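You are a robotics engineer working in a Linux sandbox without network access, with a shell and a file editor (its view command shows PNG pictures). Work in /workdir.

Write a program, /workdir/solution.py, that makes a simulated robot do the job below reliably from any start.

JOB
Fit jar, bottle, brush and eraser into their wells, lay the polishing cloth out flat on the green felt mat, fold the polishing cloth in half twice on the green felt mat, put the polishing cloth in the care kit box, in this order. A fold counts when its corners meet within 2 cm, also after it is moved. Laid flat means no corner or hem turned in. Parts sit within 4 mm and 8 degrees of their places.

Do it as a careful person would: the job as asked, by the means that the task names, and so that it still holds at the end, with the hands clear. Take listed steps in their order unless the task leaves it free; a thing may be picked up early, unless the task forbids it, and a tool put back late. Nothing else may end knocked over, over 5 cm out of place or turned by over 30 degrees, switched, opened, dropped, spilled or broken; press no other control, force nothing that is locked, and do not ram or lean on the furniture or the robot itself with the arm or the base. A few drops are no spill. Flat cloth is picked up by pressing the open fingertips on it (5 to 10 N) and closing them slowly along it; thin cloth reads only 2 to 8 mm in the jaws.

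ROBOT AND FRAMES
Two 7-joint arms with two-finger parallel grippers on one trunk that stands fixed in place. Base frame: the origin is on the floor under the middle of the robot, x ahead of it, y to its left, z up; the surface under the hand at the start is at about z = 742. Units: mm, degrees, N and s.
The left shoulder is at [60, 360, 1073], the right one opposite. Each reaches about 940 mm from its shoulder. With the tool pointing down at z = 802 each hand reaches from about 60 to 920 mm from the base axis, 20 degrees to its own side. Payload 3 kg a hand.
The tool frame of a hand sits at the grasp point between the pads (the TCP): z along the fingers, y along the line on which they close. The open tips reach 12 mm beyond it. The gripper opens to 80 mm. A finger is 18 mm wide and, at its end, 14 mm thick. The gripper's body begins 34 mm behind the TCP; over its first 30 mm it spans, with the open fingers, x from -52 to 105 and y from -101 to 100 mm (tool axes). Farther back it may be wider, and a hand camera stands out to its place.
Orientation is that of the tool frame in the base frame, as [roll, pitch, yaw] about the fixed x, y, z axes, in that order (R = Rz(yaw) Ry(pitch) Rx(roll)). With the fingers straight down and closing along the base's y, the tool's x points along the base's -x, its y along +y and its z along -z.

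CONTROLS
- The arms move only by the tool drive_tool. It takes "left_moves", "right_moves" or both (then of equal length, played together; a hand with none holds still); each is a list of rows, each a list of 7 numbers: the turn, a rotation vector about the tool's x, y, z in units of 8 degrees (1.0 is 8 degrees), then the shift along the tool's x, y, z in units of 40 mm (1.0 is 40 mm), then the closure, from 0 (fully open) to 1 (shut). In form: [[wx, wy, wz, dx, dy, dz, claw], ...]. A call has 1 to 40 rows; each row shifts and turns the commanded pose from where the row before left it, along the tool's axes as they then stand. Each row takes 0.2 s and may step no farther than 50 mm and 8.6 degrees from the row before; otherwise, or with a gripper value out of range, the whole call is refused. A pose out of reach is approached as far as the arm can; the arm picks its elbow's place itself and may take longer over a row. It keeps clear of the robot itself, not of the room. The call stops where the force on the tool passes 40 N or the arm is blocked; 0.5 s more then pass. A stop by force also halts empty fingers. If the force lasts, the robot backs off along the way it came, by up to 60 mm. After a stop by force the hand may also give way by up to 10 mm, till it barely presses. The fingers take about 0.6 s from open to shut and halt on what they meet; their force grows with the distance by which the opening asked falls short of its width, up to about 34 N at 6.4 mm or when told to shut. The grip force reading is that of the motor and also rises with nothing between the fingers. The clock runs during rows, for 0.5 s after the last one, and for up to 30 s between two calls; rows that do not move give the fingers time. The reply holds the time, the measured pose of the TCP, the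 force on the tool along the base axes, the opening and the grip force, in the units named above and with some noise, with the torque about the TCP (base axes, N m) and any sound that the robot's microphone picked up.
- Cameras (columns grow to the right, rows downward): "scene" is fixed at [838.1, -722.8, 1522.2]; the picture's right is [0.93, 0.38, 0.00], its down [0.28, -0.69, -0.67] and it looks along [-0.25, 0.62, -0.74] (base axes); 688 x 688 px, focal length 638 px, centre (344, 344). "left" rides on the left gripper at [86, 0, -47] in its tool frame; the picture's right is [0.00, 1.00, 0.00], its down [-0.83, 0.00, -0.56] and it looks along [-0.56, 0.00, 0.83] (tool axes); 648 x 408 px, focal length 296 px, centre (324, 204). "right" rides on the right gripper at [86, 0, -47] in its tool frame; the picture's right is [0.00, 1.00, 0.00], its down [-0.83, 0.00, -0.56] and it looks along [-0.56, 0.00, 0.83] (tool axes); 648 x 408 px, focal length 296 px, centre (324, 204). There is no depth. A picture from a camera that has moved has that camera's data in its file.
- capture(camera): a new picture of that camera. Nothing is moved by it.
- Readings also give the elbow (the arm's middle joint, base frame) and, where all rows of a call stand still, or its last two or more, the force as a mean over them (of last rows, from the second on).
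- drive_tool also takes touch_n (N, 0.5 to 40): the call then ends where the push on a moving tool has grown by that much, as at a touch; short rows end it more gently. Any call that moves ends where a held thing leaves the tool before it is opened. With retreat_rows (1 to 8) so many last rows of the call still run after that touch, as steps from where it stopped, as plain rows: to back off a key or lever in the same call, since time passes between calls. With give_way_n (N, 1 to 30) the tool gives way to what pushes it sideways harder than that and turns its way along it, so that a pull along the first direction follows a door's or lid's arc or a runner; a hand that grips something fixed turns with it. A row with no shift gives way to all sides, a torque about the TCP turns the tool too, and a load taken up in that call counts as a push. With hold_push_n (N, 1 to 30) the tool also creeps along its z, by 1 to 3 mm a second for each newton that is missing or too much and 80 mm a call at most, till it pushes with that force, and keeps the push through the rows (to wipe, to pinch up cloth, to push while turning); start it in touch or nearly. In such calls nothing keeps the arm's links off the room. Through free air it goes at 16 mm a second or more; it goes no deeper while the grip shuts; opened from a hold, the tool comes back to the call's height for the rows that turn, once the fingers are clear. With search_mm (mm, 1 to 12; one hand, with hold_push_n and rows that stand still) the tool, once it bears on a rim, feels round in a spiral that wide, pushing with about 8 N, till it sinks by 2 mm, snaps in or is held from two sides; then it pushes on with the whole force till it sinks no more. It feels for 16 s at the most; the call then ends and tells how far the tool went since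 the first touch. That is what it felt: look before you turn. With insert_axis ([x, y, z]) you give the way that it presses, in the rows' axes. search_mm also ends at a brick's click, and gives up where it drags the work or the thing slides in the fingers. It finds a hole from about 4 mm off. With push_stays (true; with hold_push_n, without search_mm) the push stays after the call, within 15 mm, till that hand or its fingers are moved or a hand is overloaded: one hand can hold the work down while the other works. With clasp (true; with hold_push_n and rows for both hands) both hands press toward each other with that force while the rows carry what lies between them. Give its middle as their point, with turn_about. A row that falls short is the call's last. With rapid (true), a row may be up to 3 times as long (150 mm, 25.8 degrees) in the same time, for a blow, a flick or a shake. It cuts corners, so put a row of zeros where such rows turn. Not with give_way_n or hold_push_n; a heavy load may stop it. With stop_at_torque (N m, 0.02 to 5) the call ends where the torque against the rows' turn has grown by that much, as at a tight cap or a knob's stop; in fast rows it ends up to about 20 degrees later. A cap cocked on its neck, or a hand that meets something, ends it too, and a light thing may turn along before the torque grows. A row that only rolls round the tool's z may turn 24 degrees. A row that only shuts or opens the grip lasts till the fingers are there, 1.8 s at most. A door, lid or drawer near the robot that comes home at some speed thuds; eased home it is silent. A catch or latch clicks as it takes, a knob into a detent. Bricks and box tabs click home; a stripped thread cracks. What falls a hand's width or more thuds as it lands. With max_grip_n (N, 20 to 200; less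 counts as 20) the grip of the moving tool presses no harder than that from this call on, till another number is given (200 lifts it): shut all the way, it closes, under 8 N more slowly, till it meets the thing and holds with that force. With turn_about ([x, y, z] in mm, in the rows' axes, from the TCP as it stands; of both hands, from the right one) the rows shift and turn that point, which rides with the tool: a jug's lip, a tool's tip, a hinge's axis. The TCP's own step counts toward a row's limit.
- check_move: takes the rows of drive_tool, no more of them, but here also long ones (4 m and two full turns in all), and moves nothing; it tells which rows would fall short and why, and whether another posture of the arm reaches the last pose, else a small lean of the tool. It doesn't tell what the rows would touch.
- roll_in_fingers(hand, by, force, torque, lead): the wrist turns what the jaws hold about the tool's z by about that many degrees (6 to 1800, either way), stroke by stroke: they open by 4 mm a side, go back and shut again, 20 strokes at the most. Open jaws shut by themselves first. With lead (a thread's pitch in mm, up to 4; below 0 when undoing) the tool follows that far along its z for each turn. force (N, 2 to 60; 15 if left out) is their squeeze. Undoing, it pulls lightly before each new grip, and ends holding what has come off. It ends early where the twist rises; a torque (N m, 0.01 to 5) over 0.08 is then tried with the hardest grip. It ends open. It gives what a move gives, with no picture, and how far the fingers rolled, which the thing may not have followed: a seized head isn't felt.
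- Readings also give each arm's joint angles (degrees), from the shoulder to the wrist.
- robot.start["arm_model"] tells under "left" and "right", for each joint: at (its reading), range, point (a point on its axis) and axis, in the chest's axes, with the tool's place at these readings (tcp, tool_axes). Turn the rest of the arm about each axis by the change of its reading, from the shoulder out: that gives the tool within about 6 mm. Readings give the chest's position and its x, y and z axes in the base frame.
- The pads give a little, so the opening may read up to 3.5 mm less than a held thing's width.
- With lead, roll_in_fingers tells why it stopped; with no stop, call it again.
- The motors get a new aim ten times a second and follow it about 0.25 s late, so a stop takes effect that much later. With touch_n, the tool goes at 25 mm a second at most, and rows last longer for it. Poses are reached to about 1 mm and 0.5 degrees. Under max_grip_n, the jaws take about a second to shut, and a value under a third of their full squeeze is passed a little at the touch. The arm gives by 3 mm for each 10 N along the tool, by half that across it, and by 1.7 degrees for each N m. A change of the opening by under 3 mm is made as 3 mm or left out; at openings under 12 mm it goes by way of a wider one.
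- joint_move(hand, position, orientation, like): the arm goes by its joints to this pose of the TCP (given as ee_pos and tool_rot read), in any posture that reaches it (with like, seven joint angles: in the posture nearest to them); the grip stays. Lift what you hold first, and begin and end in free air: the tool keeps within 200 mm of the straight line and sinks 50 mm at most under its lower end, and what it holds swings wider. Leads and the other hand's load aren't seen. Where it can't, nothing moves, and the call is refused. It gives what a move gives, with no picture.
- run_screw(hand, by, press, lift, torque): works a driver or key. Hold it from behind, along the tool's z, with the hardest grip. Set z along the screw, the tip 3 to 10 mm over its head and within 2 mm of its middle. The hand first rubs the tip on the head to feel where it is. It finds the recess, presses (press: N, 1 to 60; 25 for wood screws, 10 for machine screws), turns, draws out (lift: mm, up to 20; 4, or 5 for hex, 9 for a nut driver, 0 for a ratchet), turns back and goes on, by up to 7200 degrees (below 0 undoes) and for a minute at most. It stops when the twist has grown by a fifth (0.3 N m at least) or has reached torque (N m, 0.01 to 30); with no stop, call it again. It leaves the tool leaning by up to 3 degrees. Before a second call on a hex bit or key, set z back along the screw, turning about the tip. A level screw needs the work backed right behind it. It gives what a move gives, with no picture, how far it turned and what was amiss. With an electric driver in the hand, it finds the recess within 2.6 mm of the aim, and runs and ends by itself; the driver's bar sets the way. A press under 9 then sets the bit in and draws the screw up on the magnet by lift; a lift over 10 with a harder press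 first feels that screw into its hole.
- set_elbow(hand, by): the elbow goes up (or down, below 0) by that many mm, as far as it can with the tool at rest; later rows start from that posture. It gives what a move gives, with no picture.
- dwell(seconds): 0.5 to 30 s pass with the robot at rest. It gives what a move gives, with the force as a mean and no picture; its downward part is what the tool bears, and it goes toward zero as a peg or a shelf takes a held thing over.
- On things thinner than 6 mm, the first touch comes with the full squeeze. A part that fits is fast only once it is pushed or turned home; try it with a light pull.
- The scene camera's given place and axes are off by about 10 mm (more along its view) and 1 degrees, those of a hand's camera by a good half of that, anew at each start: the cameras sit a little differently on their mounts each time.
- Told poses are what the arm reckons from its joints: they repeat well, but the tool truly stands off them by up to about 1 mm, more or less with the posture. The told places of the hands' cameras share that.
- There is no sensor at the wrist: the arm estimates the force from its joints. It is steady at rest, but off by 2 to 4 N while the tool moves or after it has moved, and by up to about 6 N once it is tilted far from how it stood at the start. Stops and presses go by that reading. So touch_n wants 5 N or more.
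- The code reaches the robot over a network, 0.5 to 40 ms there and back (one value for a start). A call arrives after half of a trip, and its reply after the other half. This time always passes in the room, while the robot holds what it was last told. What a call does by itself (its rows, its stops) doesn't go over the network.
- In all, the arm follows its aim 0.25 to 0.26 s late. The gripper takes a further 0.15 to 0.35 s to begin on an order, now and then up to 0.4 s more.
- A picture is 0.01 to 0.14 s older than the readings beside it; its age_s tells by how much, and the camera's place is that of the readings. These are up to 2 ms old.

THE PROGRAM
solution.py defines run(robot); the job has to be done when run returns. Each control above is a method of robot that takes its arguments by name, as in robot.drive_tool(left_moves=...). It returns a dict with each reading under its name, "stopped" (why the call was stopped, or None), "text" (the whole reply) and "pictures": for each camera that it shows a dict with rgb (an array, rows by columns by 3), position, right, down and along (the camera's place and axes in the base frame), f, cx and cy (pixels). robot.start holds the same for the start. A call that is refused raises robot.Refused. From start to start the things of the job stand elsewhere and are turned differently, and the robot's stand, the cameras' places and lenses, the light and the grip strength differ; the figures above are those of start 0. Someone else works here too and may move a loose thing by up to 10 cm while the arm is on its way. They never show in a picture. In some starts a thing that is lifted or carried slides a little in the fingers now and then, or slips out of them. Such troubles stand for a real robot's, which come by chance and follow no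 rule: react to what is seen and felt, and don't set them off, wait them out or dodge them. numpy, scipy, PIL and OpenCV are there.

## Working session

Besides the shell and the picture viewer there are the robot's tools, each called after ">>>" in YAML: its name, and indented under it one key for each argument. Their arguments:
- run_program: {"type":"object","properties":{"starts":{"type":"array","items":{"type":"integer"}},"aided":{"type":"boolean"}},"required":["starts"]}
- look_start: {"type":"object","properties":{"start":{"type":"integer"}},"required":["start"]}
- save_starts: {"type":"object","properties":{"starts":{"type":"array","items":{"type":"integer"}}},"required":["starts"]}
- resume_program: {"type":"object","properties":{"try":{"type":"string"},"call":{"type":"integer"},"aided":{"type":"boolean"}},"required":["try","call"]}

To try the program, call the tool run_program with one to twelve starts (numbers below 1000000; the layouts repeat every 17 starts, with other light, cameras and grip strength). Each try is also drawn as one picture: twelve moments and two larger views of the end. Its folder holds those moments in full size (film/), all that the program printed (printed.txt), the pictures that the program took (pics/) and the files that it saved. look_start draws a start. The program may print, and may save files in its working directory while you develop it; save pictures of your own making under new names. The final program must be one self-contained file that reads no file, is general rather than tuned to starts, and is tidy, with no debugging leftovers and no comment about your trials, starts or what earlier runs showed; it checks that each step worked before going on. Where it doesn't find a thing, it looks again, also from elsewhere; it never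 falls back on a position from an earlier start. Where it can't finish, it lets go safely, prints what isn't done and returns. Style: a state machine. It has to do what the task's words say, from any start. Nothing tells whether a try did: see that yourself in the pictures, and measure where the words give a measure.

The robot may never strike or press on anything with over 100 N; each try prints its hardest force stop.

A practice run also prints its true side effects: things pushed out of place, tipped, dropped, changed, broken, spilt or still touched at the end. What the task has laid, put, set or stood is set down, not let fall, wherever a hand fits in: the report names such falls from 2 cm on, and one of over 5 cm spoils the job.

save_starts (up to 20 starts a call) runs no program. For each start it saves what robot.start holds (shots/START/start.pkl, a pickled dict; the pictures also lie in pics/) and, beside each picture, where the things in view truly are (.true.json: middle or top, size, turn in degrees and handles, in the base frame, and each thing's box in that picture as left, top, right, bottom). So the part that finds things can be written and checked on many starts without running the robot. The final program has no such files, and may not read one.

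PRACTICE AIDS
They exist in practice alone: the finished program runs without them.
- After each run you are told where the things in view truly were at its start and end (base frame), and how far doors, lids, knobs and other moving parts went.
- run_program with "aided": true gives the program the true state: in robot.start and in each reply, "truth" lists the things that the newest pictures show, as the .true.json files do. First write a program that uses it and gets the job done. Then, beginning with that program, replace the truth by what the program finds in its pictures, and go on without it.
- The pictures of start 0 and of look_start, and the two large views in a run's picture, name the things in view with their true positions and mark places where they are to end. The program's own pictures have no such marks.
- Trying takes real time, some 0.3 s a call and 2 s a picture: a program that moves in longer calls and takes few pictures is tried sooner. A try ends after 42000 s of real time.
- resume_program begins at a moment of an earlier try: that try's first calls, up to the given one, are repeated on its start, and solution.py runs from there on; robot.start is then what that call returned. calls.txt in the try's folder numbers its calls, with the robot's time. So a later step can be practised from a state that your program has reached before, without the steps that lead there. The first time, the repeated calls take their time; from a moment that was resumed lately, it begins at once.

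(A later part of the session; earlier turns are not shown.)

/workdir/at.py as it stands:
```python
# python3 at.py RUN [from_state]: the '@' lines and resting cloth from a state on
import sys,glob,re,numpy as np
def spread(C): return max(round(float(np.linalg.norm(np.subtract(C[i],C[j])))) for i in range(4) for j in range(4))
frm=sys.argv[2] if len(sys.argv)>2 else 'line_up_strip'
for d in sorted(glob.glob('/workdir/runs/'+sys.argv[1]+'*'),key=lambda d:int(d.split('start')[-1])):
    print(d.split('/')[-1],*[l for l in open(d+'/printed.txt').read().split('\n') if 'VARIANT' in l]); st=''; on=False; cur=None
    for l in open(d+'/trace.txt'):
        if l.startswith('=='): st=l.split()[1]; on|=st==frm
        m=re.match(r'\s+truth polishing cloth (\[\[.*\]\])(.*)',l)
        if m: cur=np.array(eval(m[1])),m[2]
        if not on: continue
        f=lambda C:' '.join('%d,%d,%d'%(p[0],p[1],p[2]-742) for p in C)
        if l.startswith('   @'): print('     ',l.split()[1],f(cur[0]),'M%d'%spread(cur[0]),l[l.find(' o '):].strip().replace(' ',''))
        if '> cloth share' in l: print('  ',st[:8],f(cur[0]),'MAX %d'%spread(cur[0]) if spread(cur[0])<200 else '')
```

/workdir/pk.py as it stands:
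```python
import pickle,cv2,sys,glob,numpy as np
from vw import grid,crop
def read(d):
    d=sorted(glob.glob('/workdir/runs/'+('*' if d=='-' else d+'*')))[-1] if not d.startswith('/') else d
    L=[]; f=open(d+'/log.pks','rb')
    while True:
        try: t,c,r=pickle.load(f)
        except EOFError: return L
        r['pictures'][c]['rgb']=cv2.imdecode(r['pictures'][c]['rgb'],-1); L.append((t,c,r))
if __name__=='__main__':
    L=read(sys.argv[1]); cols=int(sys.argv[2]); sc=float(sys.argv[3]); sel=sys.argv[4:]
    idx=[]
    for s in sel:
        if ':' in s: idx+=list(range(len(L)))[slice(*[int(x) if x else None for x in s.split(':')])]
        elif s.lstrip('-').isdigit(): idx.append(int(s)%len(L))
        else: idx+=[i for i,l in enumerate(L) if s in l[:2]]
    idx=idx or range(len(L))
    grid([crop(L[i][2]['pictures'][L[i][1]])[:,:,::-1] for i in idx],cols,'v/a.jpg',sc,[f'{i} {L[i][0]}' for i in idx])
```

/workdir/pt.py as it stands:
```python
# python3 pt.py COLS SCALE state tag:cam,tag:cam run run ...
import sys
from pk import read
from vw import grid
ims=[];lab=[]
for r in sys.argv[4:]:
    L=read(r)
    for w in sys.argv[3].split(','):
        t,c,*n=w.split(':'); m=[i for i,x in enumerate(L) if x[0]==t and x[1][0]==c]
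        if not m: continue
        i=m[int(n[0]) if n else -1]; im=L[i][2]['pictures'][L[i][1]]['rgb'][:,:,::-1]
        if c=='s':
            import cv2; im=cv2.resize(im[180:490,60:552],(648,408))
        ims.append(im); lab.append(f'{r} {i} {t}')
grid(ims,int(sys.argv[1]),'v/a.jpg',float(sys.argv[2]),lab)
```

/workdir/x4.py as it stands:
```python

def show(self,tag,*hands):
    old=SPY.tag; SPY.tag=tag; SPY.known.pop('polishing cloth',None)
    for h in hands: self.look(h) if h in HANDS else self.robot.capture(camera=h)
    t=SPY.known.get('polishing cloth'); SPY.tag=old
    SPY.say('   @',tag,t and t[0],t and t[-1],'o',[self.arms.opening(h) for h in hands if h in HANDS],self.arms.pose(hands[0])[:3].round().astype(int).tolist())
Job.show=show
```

View /workdir/v/a.jpg

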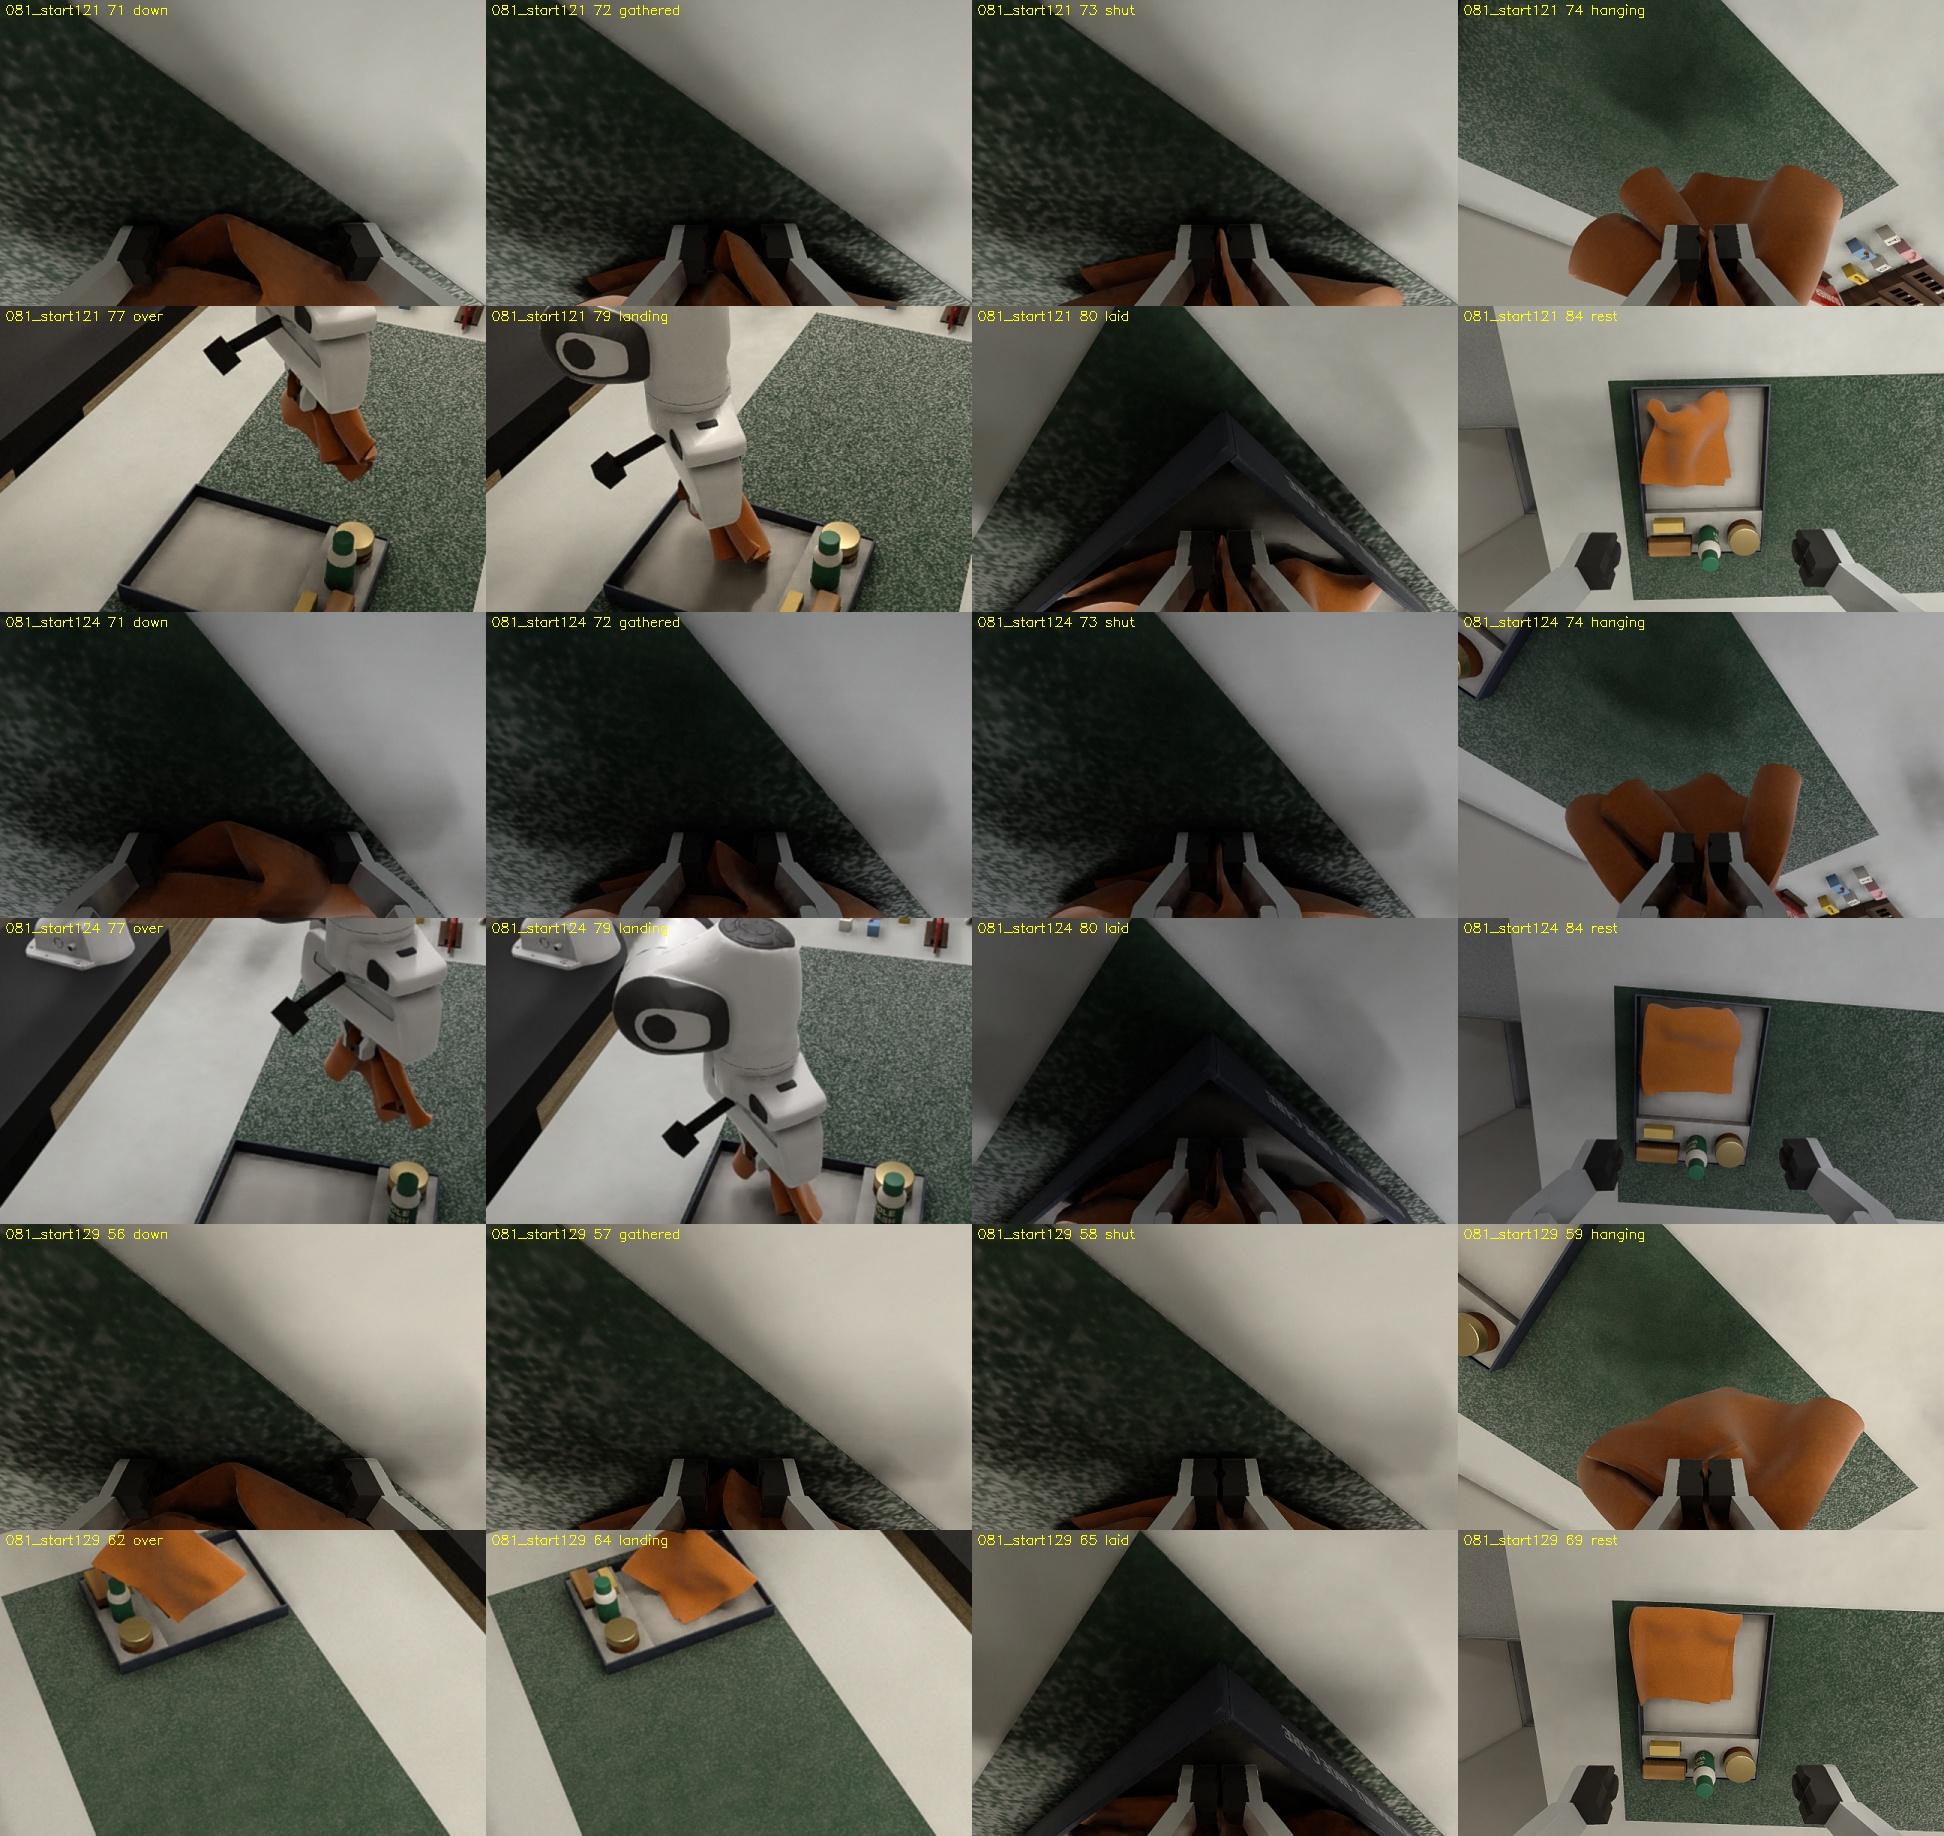

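```bash
cd /workdir && python3 at.py 081 stow_cloth | grep -A12 "start12[69]\|start132" | grep "start\|laid\|loosed\|rest"; grep -A14 "@ laid" runs/081_start129/trace.txt | cut -c1-200; grep -A14 "@ laid" runs/081_start132/trace.txt | cut -c1-200; python3 pt.py 3 1 study_cloth:r,fold_once:l:0,fold_once:r:-1,laid:s,loosed:r,rest:r:0 081_start129 081_start132
```

```text
081_start126 VARIANT depth 17 pin 0 hang -15
      laid 656,-321,7 663,-323,9 656,-306,5 643,-323,5 M21 o[2.2][549,-438,763]
      loosed 656,-322,7 663,-324,9 656,-307,7 644,-324,5 M21 o[48.2][549,-438,764]
      rest 603,-381,7 637,-438,16 613,-405,8 598,-385,5 M67 o[80.0][602,-371,1030]
      rest 598,-382,7 633,-439,16 608,-406,8 594,-386,5 M67 o[80.0][602,-370,1030]
081_start129 VARIANT depth 17 pin 1 hang -15
      laid 655,-271,7 664,-272,10 654,-257,10 644,-267,5 M21 o[2.4][549,-386,764]
      loosed 655,-271,7 664,-272,10 654,-256,10 644,-267,5 M21 o[48.3][549,-386,764]
      rest 653,-271,7 661,-307,10 656,-290,10 644,-268,5 M43 o[80.1][602,-318,1030]
      rest 655,-278,7 665,-313,10 659,-297,10 646,-276,5 M42 o[79.8][601,-319,1029]
081_start132 VARIANT depth 17 pin 0 hang 0
      laid 710,-266,5 718,-271,8 707,-258,9 691,-267,5 M27 o[2.7][600,-386,761]
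      loosed 710,-266,5 718,-271,8 708,-258,9 692,-267,5 M26 o[47.9][600,-386,762]
      rest 681,-362,7 655,-400,5 695,-348,5 643,-343,5 M66 o[80.2][653,-319,1030]
      rest 681,-362,7 655,-400,5 695,-348,5 643,-343,5 M66 o[79.8][653,-319,1029]
   @ laid [[655, -271, 749], [664, -272, 752], [654, -257, 752], [644, -267, 747]] 802.0 o [2.4] [549, -386, 764]
#270 t=380.0 real 15 n=3   | r [549.0, -386.4, 763.6] [-179.8, 0.1, -135.1] F[1.0, 0.7, 0.8] o48.3 g0
#271 pic 67 right loosed
     truth polish brush [774, -379, 768]
     truth polishing cloth [[655, -271, 749], [664, -272, 752], [654, -256, 752], [644, -267, 747]] 0.25 795.0
     truth care kit box [616, -320, 746]
     truth care kit box [655, -320, 755]
   @ loosed [[655, -271, 749], [664, -272, 752], [654, -256, 752], [644, -267, 747]] 795.0 o [48.3] [549, -386, 764]
#272 t=381.8 real 16 n=6   | r [548.7, -386.7, 860.1] [-179.8, 0.1, -135.1] F[0.4, 0.3, -0.1] o48.6 g0
   cpu 1.0
== check_all  (after call 272)
#273 t=382.7 real 2 n=2   | r [548.5, -385.7, 890.0] [-179.8, 0.1, -135.1] F[0.4, 0.3, -0.3] o48.6 g0
#274 t=384.6 real 4 n=7   | r [601.5, -318.5, 1030.1] [-179.7, -19.9, -177.8] F[0.0, 0.3, -0.4] o80.1 g0
#275 pic 68 right check_all
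     truth polishing cloth [[653, -271, 749], [661, -307, 752], [656, -290, 752], [644, -268, 747]] 0.26 791.0
   @ laid [[710, -266, 747], [718, -271, 750], [707, -258, 751], [691, -267, 747]] 805.0 o [2.7] [600, -386, 761]
#262 t=352.3 real 15 n=3   | r [600.1, -385.9, 761.6] [179.7, 0.1, -134.8] F[0.2, 1.8, -0.6] o47.9 g0
#263 pic 67 right loosed
     truth polishing cloth [[710, -266, 747], [718, -271, 750], [708, -258, 751], [692, -267, 747]] 0.23 797.0
     truth care kit box [666, -320, 746]
     truth care kit box [705, -320, 755]
   @ loosed [[710, -266, 747], [718, -271, 750], [708, -258, 751], [692, -267, 747]] 797.0 o [47.9] [600, -386, 762]
#264 t=354.1 real 19 n=6   | r [599.5, -386.2, 858.4] [179.7, 0.1, -134.9] F[0.5, 3.4, -0.7] o48.3 g0
   cpu 0.9
== check_all  (after call 264)
#265 t=355.0 real 8 n=2   | r [599.5, -386.1, 888.5] [179.7, 0.1, -134.9] F[-0.5, -1.0, 0.0] o48.3 g0
#266 t=356.9 real 16 n=7   | r [652.7, -318.9, 1029.9] [-179.7, -19.9, -178.3] F[-1.1, 1.3, -0.3] o80.2 g0
#267 pic 68 right check_all
     truth shoe cream jar [806, -254, 771]
     truth polishing cloth [[681, -362, 749], [655, -400, 747], [695, -348, 747], [643, -343, 747]] 0.21 826.0
```

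View /workdir/v/a.jpg

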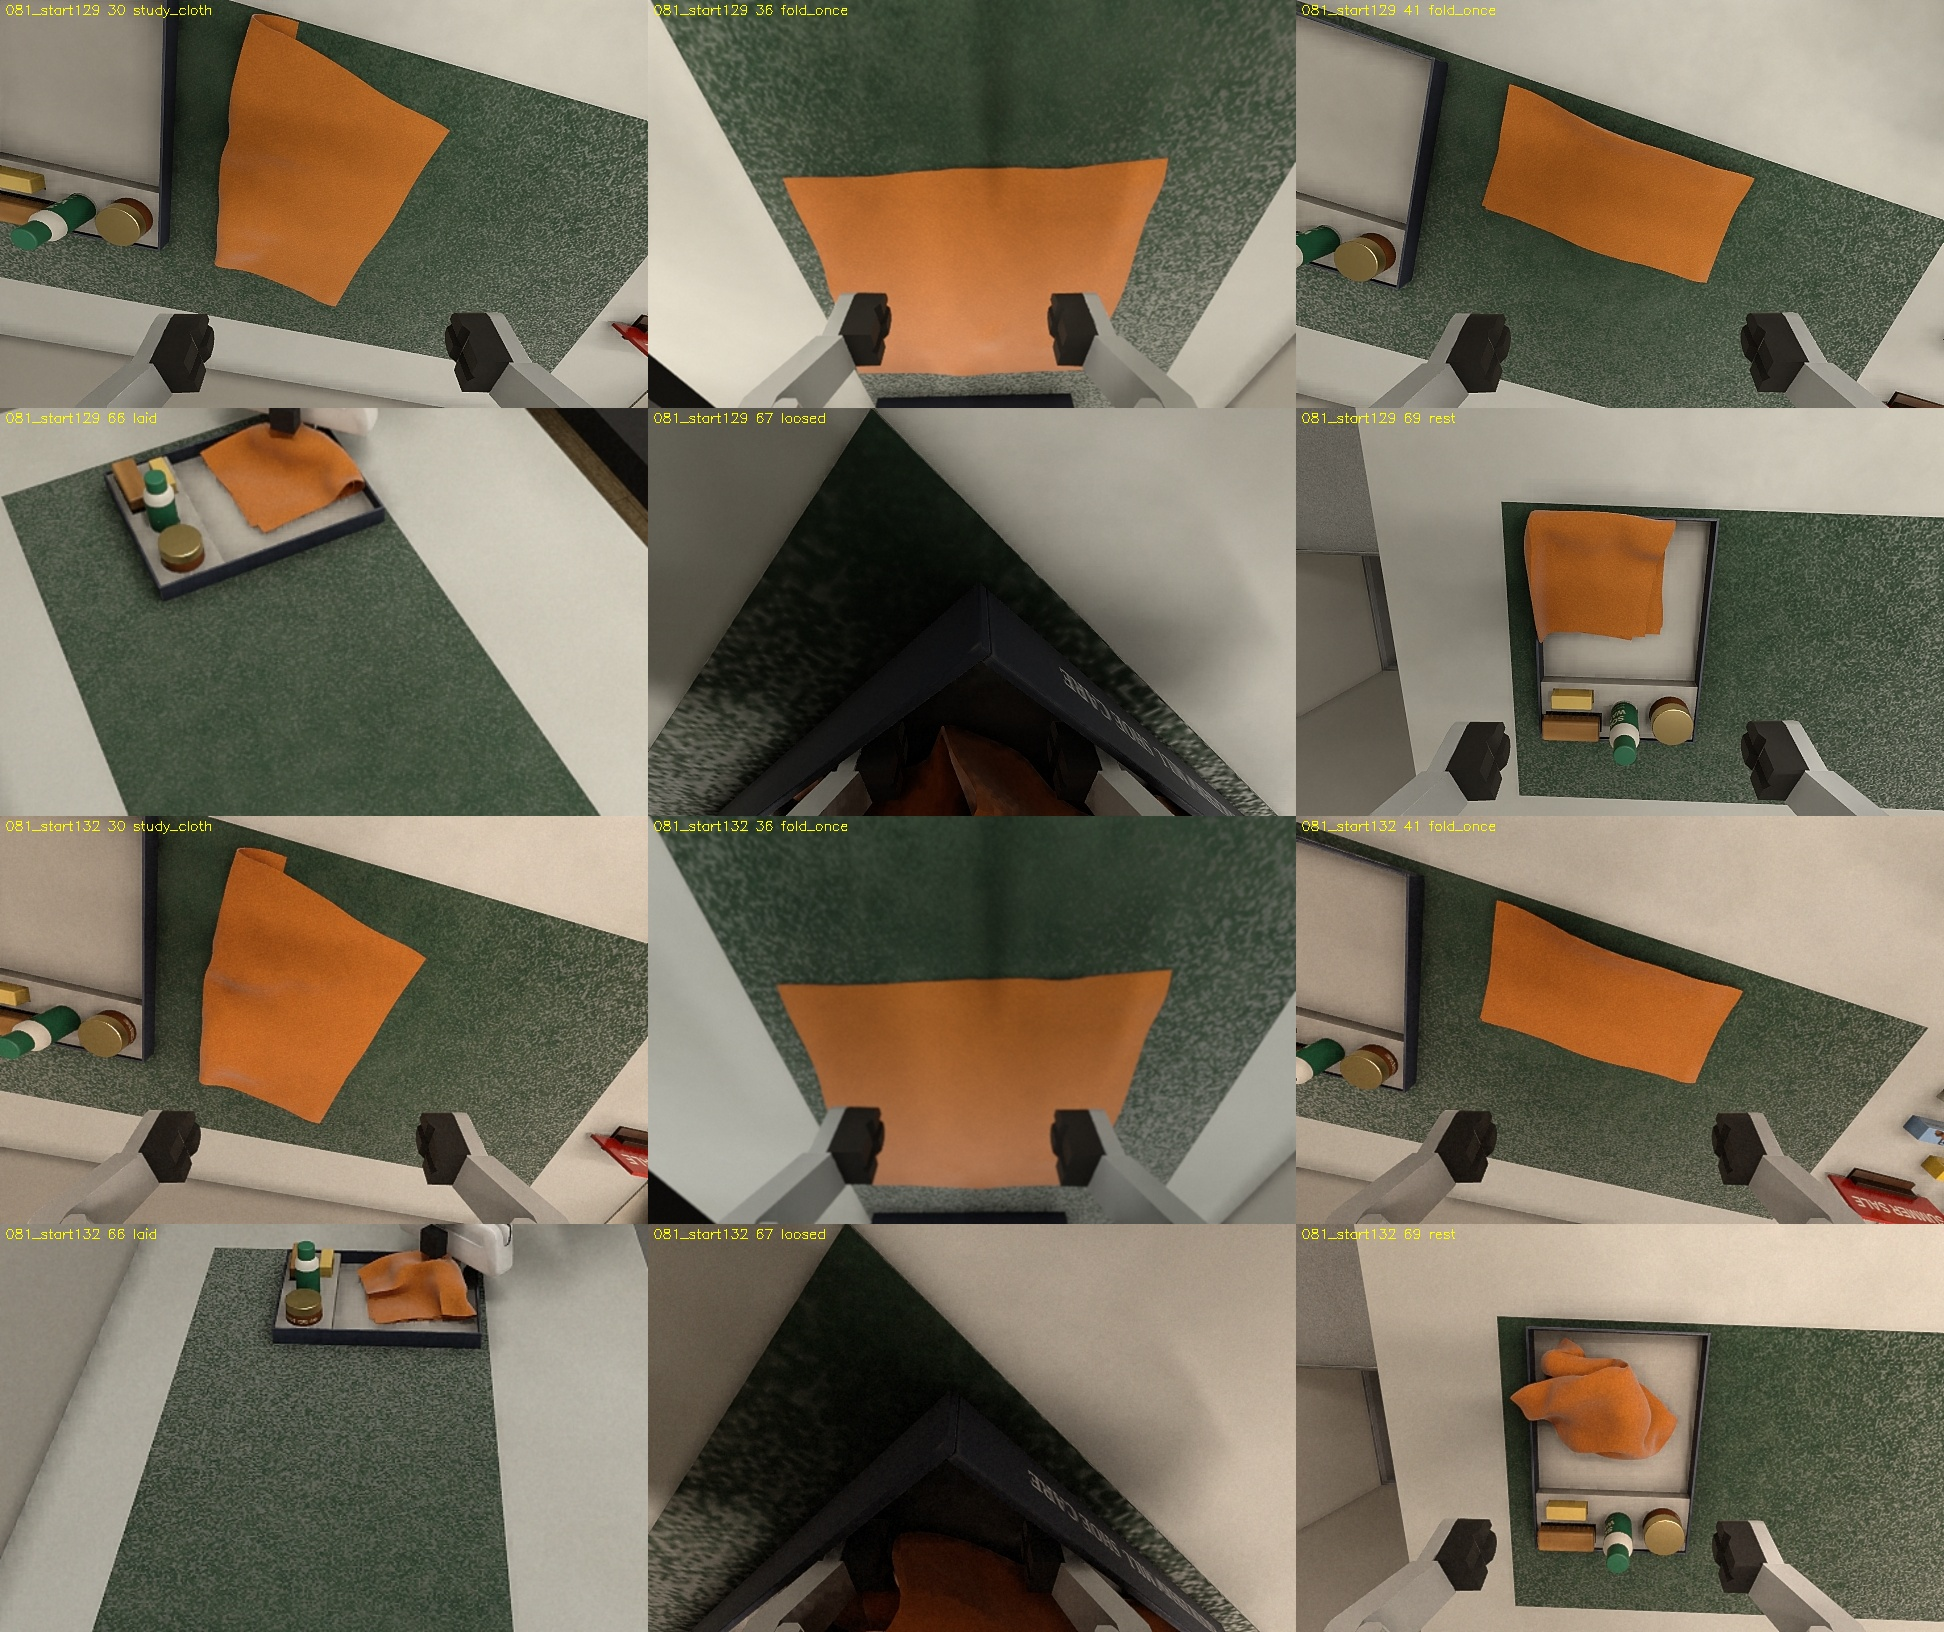

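```bash
cd /workdir && ls && wc -l m_*.py x3.py x4.py devjob.py && cat m_cloth.py
```

```text
__pycache__
at.py
build.py
dev.py
dev_drop.py
devjob.py
dry.py
ed.py
f1.py
geo.py
lib0.py
lp.py
m_cloth.py
m_fabric.py
m_head.py
m_job.py
m_main.py
m_motion.py
m_plan.py
m_things.py
m_vision.py
mont.py
mp.py
ms.py
mz.py
old_cloth1.txt
old_cloth2.txt
old_cloth3.txt
old_cloth4.txt
pics
pk.py
pt.py
rect.py
runs
s1.py
s2.py
shots
sm.py
solution.py
sq.py
start0
t1.py
t10.py
t11.py
t12.py
t13.py
t14.py
t15.py
t16.py
t2.py
t3.py
t4.py
t5.py
t6.py
t7.py
t8.py
t9.py
t_plan.py
tf.py
tl.py
tv.py
tv2.py
tv3.py
tv4.py
v
v2.sh
vw.py
x1.py
x2.py
x3.py
x4.py
zm.py
  260 m_cloth.py
   97 m_fabric.py
   13 m_head.py
  350 m_job.py
   21 m_main.py
  181 m_motion.py
  175 m_plan.py
   86 m_things.py
  414 m_vision.py
   58 x3.py
    7 x4.py
   72 devjob.py
 1734 total
# ---------------------------------------------------------------------------
# The cloth
# ---------------------------------------------------------------------------

HALF = CLOTH_SIDE / 2
SLIDE_N = 6
CLOTH_GRIP_N = 20
PINCH_GAP = 57
GATHERED_GAP = 22
MM_PER_N = 0.55
AHEAD, LEFT, BACK, RIGHT = 0.0, 90.0, 180.0, -90.0
SIDE = {"left": 1, "right": -1}
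PRESSING_HAND = np.vstack([HAND_BODY, finger_points(FULL_OPENING)])
INSET = 12


@dataclass(frozen=True)
class Fold:
    """Both hands pinch the line to fold, lift it till the halves hang together, and lay them down toward the robot.

    Each row of lifting and laying holds the way toward the robot, the height and the lean of the fingers.
    """
    pitch: float
    force: float
    thinnest: float
    lifting: tuple
    laying: tuple


FIRST_FOLD = Fold(0, 8, 1.2, ((0, 800, 0), (0, 830, 0), (-50, 900, 0)),
                  ((-20, 880, 0), (40, 830, 0), (100, 785, 0), (130, 763, 0)))
SECOND_FOLD = Fold(20, 25, 2.95, ((0, 800, 0), (0, 860, 0), (-45, 898, 4), (-95, 906, 10)),
                   ((-85, 885, 12), (-25, 877, 24), (35, 855, 38), (85, 832, 47), (135, 811, 50)))


def touching(pose):
    """The pose at the height where the fingertips just meet flat cloth."""
    return at_height(pose, MAT_Z + TIP_LENGTH + 2.5 + pose[4] / 10)


class ClothWork(PartStates):
    """Looking at the cloth, sliding it and pinching it."""

    cloth = None

    @property
    def home(self):
        """Where the cloth's middle should be for folding."""
        return vec(self.mat.origin[0] - MAT_SIZE[0] / 2 + HALF + 17, max(0.0, self.box_side + 195))

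    @property
    def box_side(self):
        return self.box.origin[1] + BOX_SIZE[1] / 2

    def see_cloth(self, level=MAT_Z + 2):
        """Looks from above, from one place after another, till the cloth's whole rim has been seen."""
        target = self.cloth.centre if self.cloth else self.mat((0, 270, 0))[:2]
        views = []
        for turn, elsewhere in ((0, (0, 0)), (40, (0, 300)), (-40, (-60, -300)), (0, (-250, 0)), (70, (0, 0))):
            views.append(self.unscreened(self.look_at(target - (40, 0), 1030, turn)))
            cloth = Silhouette(views, self.mat.origin, level)
            if cloth.whole:
                self.cloth = cloth
                return cloth
            target = (cloth.centre + cloth.cut.mean(axis=0)) / 2 if cloth.found else self.mat((*elsewhere, 0))[:2]
        raise GiveUp("the cloth was not found")

    def cloth_stayed(self, hand, slack):
        return self.cloth.stayed(self.unscreened(self.look(hand)), slack)

    def bear_down(self, poses, force):
        """Presses open fingertips on the cloth, by as much as the arms give under that force. Returns the aims."""
        self.arms.move({hand: [raised(touching(pose), 3)] for hand, pose in poses.items()}, step=15, rest=0)
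        pressed = {hand: raised(touching(pose), -MM_PER_N * force) for hand, pose in poses.items()}
        self.arms.move({hand: [pose] for hand, pose in pressed.items()}, step=3)
        return pressed

    def plan_slide(self, start, end):
        """The hand and poses that get farthest along a slide; start and end are x, y and the hand's yaw."""
        fence = Obstacle(self.mat @ Frame.upright(0, MAT_SIZE[1] / 2 + 115, 0, 0), (500, 100), 0, TRAVEL_Z)
        obstacles, choices = self.obstacles() + [fence], []
        for hand, flip, pitch in product(HANDS, (-180, 0, 180), (0, 10, 18)):
            poses = [touching(vec(x, y, 0, yaw + flip, pitch, 0)) for x, y, yaw in np.linspace(start, end, 21)]
            margins = [min(reach_margin(hand, pose), 3 * clearance(Frame.of_tool(pose)(PRESSING_HAND), obstacles) - 15)
                       for pose in poses]
            count = next((k for k, margin in enumerate(margins) if margin < 0), len(poses))
            if count > 1:
                twist = abs(poses[count // 2][3] - bearing(poses[count // 2][:2] - SHOULDERS[hand][:2]))
                merit = count - pitch / 20 + min(40, *margins[:count]) / 40 - twist / 400
                choices.append((merit, hand, poses[0], poses[count - 1]))
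        return max(choices, key=lambda choice: choice[0])[1:] if choices else None

    def slide_cloth(self, start, end):
        """Presses the open fingertips on the cloth and slides it over the mat, if it still lies where it did."""
        plan, arms = self.plan_slide(start, end), self.arms
        if plan is None:
            return
        hand, first, last = plan
        self.bring(hand, at_height(first, TRAVEL_Z))
        if not self.cloth_stayed(hand, 20):
            return
        arms.go(hand, raised(first, 45), rest=0)
        height = self.bear_down({hand: first}, SLIDE_N)[hand][2]
        arms.go(hand, at_height(last, height), step=25, turn=5, rest=0)
        arms.go(hand, raised(arms.aim[hand], 50), step=30, rest=0)
        self.cloth.centre = self.cloth.centre + (last - first)[:2] * 0.8

    def work_fingers(self, poses, goal):
        """Takes the fingers of hands that are pressed to these poses slowly to an opening."""
        arms = self.arms
        for _ in range(8):
            now = max((arms.opening(hand) for hand in poses), key=lambda opening: abs(opening - goal))
            if abs(now - goal) < 3:
                break
            gaps = np.linspace(now, goal, 1 + round(abs(now - goal) / 5))[1:]
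            paths = {hand: [pose] * len(gaps) for hand, pose in poses.items()}
            if arms.play(paths, dict.fromkeys(poses, gaps), max_grip_n=200):
                arms.move({hand: [pose] for hand, pose in poses.items()}, gaps={hand: arms.opening(hand) for hand in poses})

    def pinch(self, poses, force):
        """Gathers a ridge under the pressed fingertips, then takes the pressure off and shuts them on it."""
        self.work_fingers(self.bear_down(poses, force), GATHERED_GAP)
        for _ in range(3):
            if not self.arms.move({hand: [raised(touching(pose), 2)] for hand, pose in poses.items()}, step=4):
                break
        self.shut_on_cloth(poses)
        self.show("shut", *poses)

    def unpinch(self, poses, force):
        """Lets a pinched ridge go and spreads it flat again."""
        self.arms.set_gap(dict.fromkeys(poses, GATHERED_GAP))
        self.work_fingers(self.bear_down(poses, force), PINCH_GAP)

    def shut_on_cloth(self, hands):
        for _ in range(4):
            stopped = self.arms.set_gap(dict.fromkeys(hands, 0), max_grip_n=CLOTH_GRIP_N)
            if not stopped and all(self.arms.opening(hand) < 10 for hand in hands):
                break

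    def fold(self, fold, left, right):
        """Folds the cloth along the line through two points. Returns whether the hands held it to the end."""
        arms, yaw = self.arms, bearing(left - right) - 90
        poses = {hand: vec(*point, MAT_Z + 45, yaw - 90 * SIDE[hand], fold.pitch, -SIDE[hand] * fold.force / 32)
                 for hand, point in zip(HANDS, (left, right))}
        apart = {hand: at_height(pose, TRAVEL_Z) - vec(*heading(pose[3]) * 50, 0, 0, 0, 0) for hand, pose in poses.items()}

        def follow(rows, **options):
            routes = {hand: [vec(*(pose[:2] - heading(yaw) * way), z, *pose[3:5], SIDE[hand] * lean)
                             for way, z, lean in rows] for hand, pose in poses.items()}
            arms.move(routes, **options)

        def holding():
            return fold.thinnest < arms.opening("left") < 10 and 1.2 < arms.opening("right") < 10

        arms.travel(apart, dict.fromkeys(HANDS, PINCH_GAP))
        if not all(self.cloth_stayed(hand, 8) for hand in HANDS):
            return False
        arms.move({hand: [pose] for hand, pose in poses.items()}, step=30)
        self.pinch(poses, fold.force)
        held = holding()
        if held:
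            follow(fold.lifting, step=22, rest=2)
            self.show('hanging', 'left')
            follow(fold.laying, step=15, rest=0)
            arms.set_gap(dict.fromkeys(HANDS, 24))
            self.cloth.centre = self.cloth.centre - heading(yaw) * 70
        else:
            self.unpinch(poses, fold.force)
        away = vec(*heading(yaw) * -0.8 * fold.laying[-1][2] * held, 35, 0, 0, 0)
        arms.move({hand: [arms.aim[hand] + away] for hand in HANDS}, step=15, rest=0)
        arms.move({hand: [pose] for hand, pose in apart.items()}, rest=0)
        return held


class ClothStates(ClothWork):
    """The states that smooth the cloth, fold it and put it away. Each returns the next state."""

    strokes = 0

    def study_cloth(self):
        cloth = self.see_cloth()
        if not cloth.spread:
            return self.smooth_cloth
        if not cloth.flat:
            return self.free_corner
        if np.all(np.abs(cloth.centre - self.home) < (15, 30)) and abs(cloth.yaw) < 8:
            return self.fold_once
        return self.centre_cloth

    def smooth_cloth(self):
        """Draws the cloth along the mat by its leading edge; what trails behind unrolls on the felt."""
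        cloth = self.cloth
        ends = {RIGHT: self.box_side + 75, LEFT: self.mat.origin[1] + 365}
        way = RIGHT if cloth.centre[1] > sum(ends.values()) / 2 else LEFT
        bunched = cloth.share < 0.5
        aside = -40 if bunched and way == RIGHT else (0, 0, 70, 70, -70, -70)[self.strokes % 6]
        point, facing = cloth.edge(way + cloth.yaw, aside)
        point = point - heading(facing) * 18
        self.slide_cloth(vec(*point, facing), vec(point[0] + self.home[0] - cloth.centre[0], ends[way], way))
        self.strokes += 1
        return self.study_cloth

    def free_corner(self):
        """Lifts the cloth beside a corner that is turned in, so that it falls free, and lays it down trailing."""
        _, corner, outward = self.cloth.worst_corner()
        spot = corner - 43 * heading(outward - 45) - 35 * heading(outward + 45)
        plan = self.plan_slide(vec(*spot, outward + 45), vec(*spot + 30 * heading(outward), outward + 45))
        if plan is None:
            return self.smooth_cloth
        hand, first, last = plan
        self.bring(hand, at_height(first, TRAVEL_Z), PINCH_GAP)
        if self.cloth_stayed(hand, 8):
            self.arms.go(hand, raised(first, 45), rest=0)
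            self.pinch({hand: first}, FIRST_FOLD.force)
            self.arms.go(hand, raised(first, 30), raised(last, 75), step=15, rest=2)
            self.look(hand)
            self.arms.go(hand, raised(last, 50), raised(first, 15), raised(first, 2), step=10, rest=0)
            self.unpinch({hand: first}, FIRST_FOLD.force)
            self.arms.go(hand, raised(first, 50), step=30, rest=0)
        return self.study_cloth

    def centre_cloth(self):
        """Draws the flat cloth to where it is folded, by the edge that leads on the way there."""
        cloth = self.cloth
        way = 90 * round(bearing(self.home - cloth.centre) / 90)
        reach = 70 if way == AHEAD else HALF - 25
        self.slide_cloth(vec(*cloth.centre + heading(way + cloth.yaw) * reach, way + cloth.yaw),
                         vec(*self.home + heading(way) * reach, way))
        return self.study_cloth

    def fold_once(self):
        near_left, near_right, far_right, far_left = self.cloth.corners(self.cloth.yaw)
        left, right = (near_left + far_left) / 2, (near_right + far_right) / 2
        inward = 35 * unit(right - left)
        self.fold(FIRST_FOLD, left + inward, right - inward)
        return self.turn_strip if self.see_cloth().folded(1) else self.study_cloth

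    def turn_strip(self):
        """Turns the once folded cloth a quarter, so that its open side faces left."""
        self.slide_cloth(vec(*self.cloth.centre, self.cloth.yaw), vec(*self.home, 90))
        return self.fold_twice

    def fold_twice(self):
        cloth = self.see_cloth()
        near, _, _, far = cloth.corners(cloth.yaw)
        middle, inward = (near + far) / 2, heading(bearing(far - near) - 90)
        if not self.fold(SECOND_FOLD, middle + INSET * inward, middle + (INSET + 97) * inward):
            return self.fold_twice
        if not self.see_cloth().folded(2):
            raise GiveUp("the second fold is not neat")
        return self.turn_packet

    def turn_packet(self):
        return self.stow_cloth

    def stow_cloth(self):
        return self.check_all

    def check_all(self):
        return None
```

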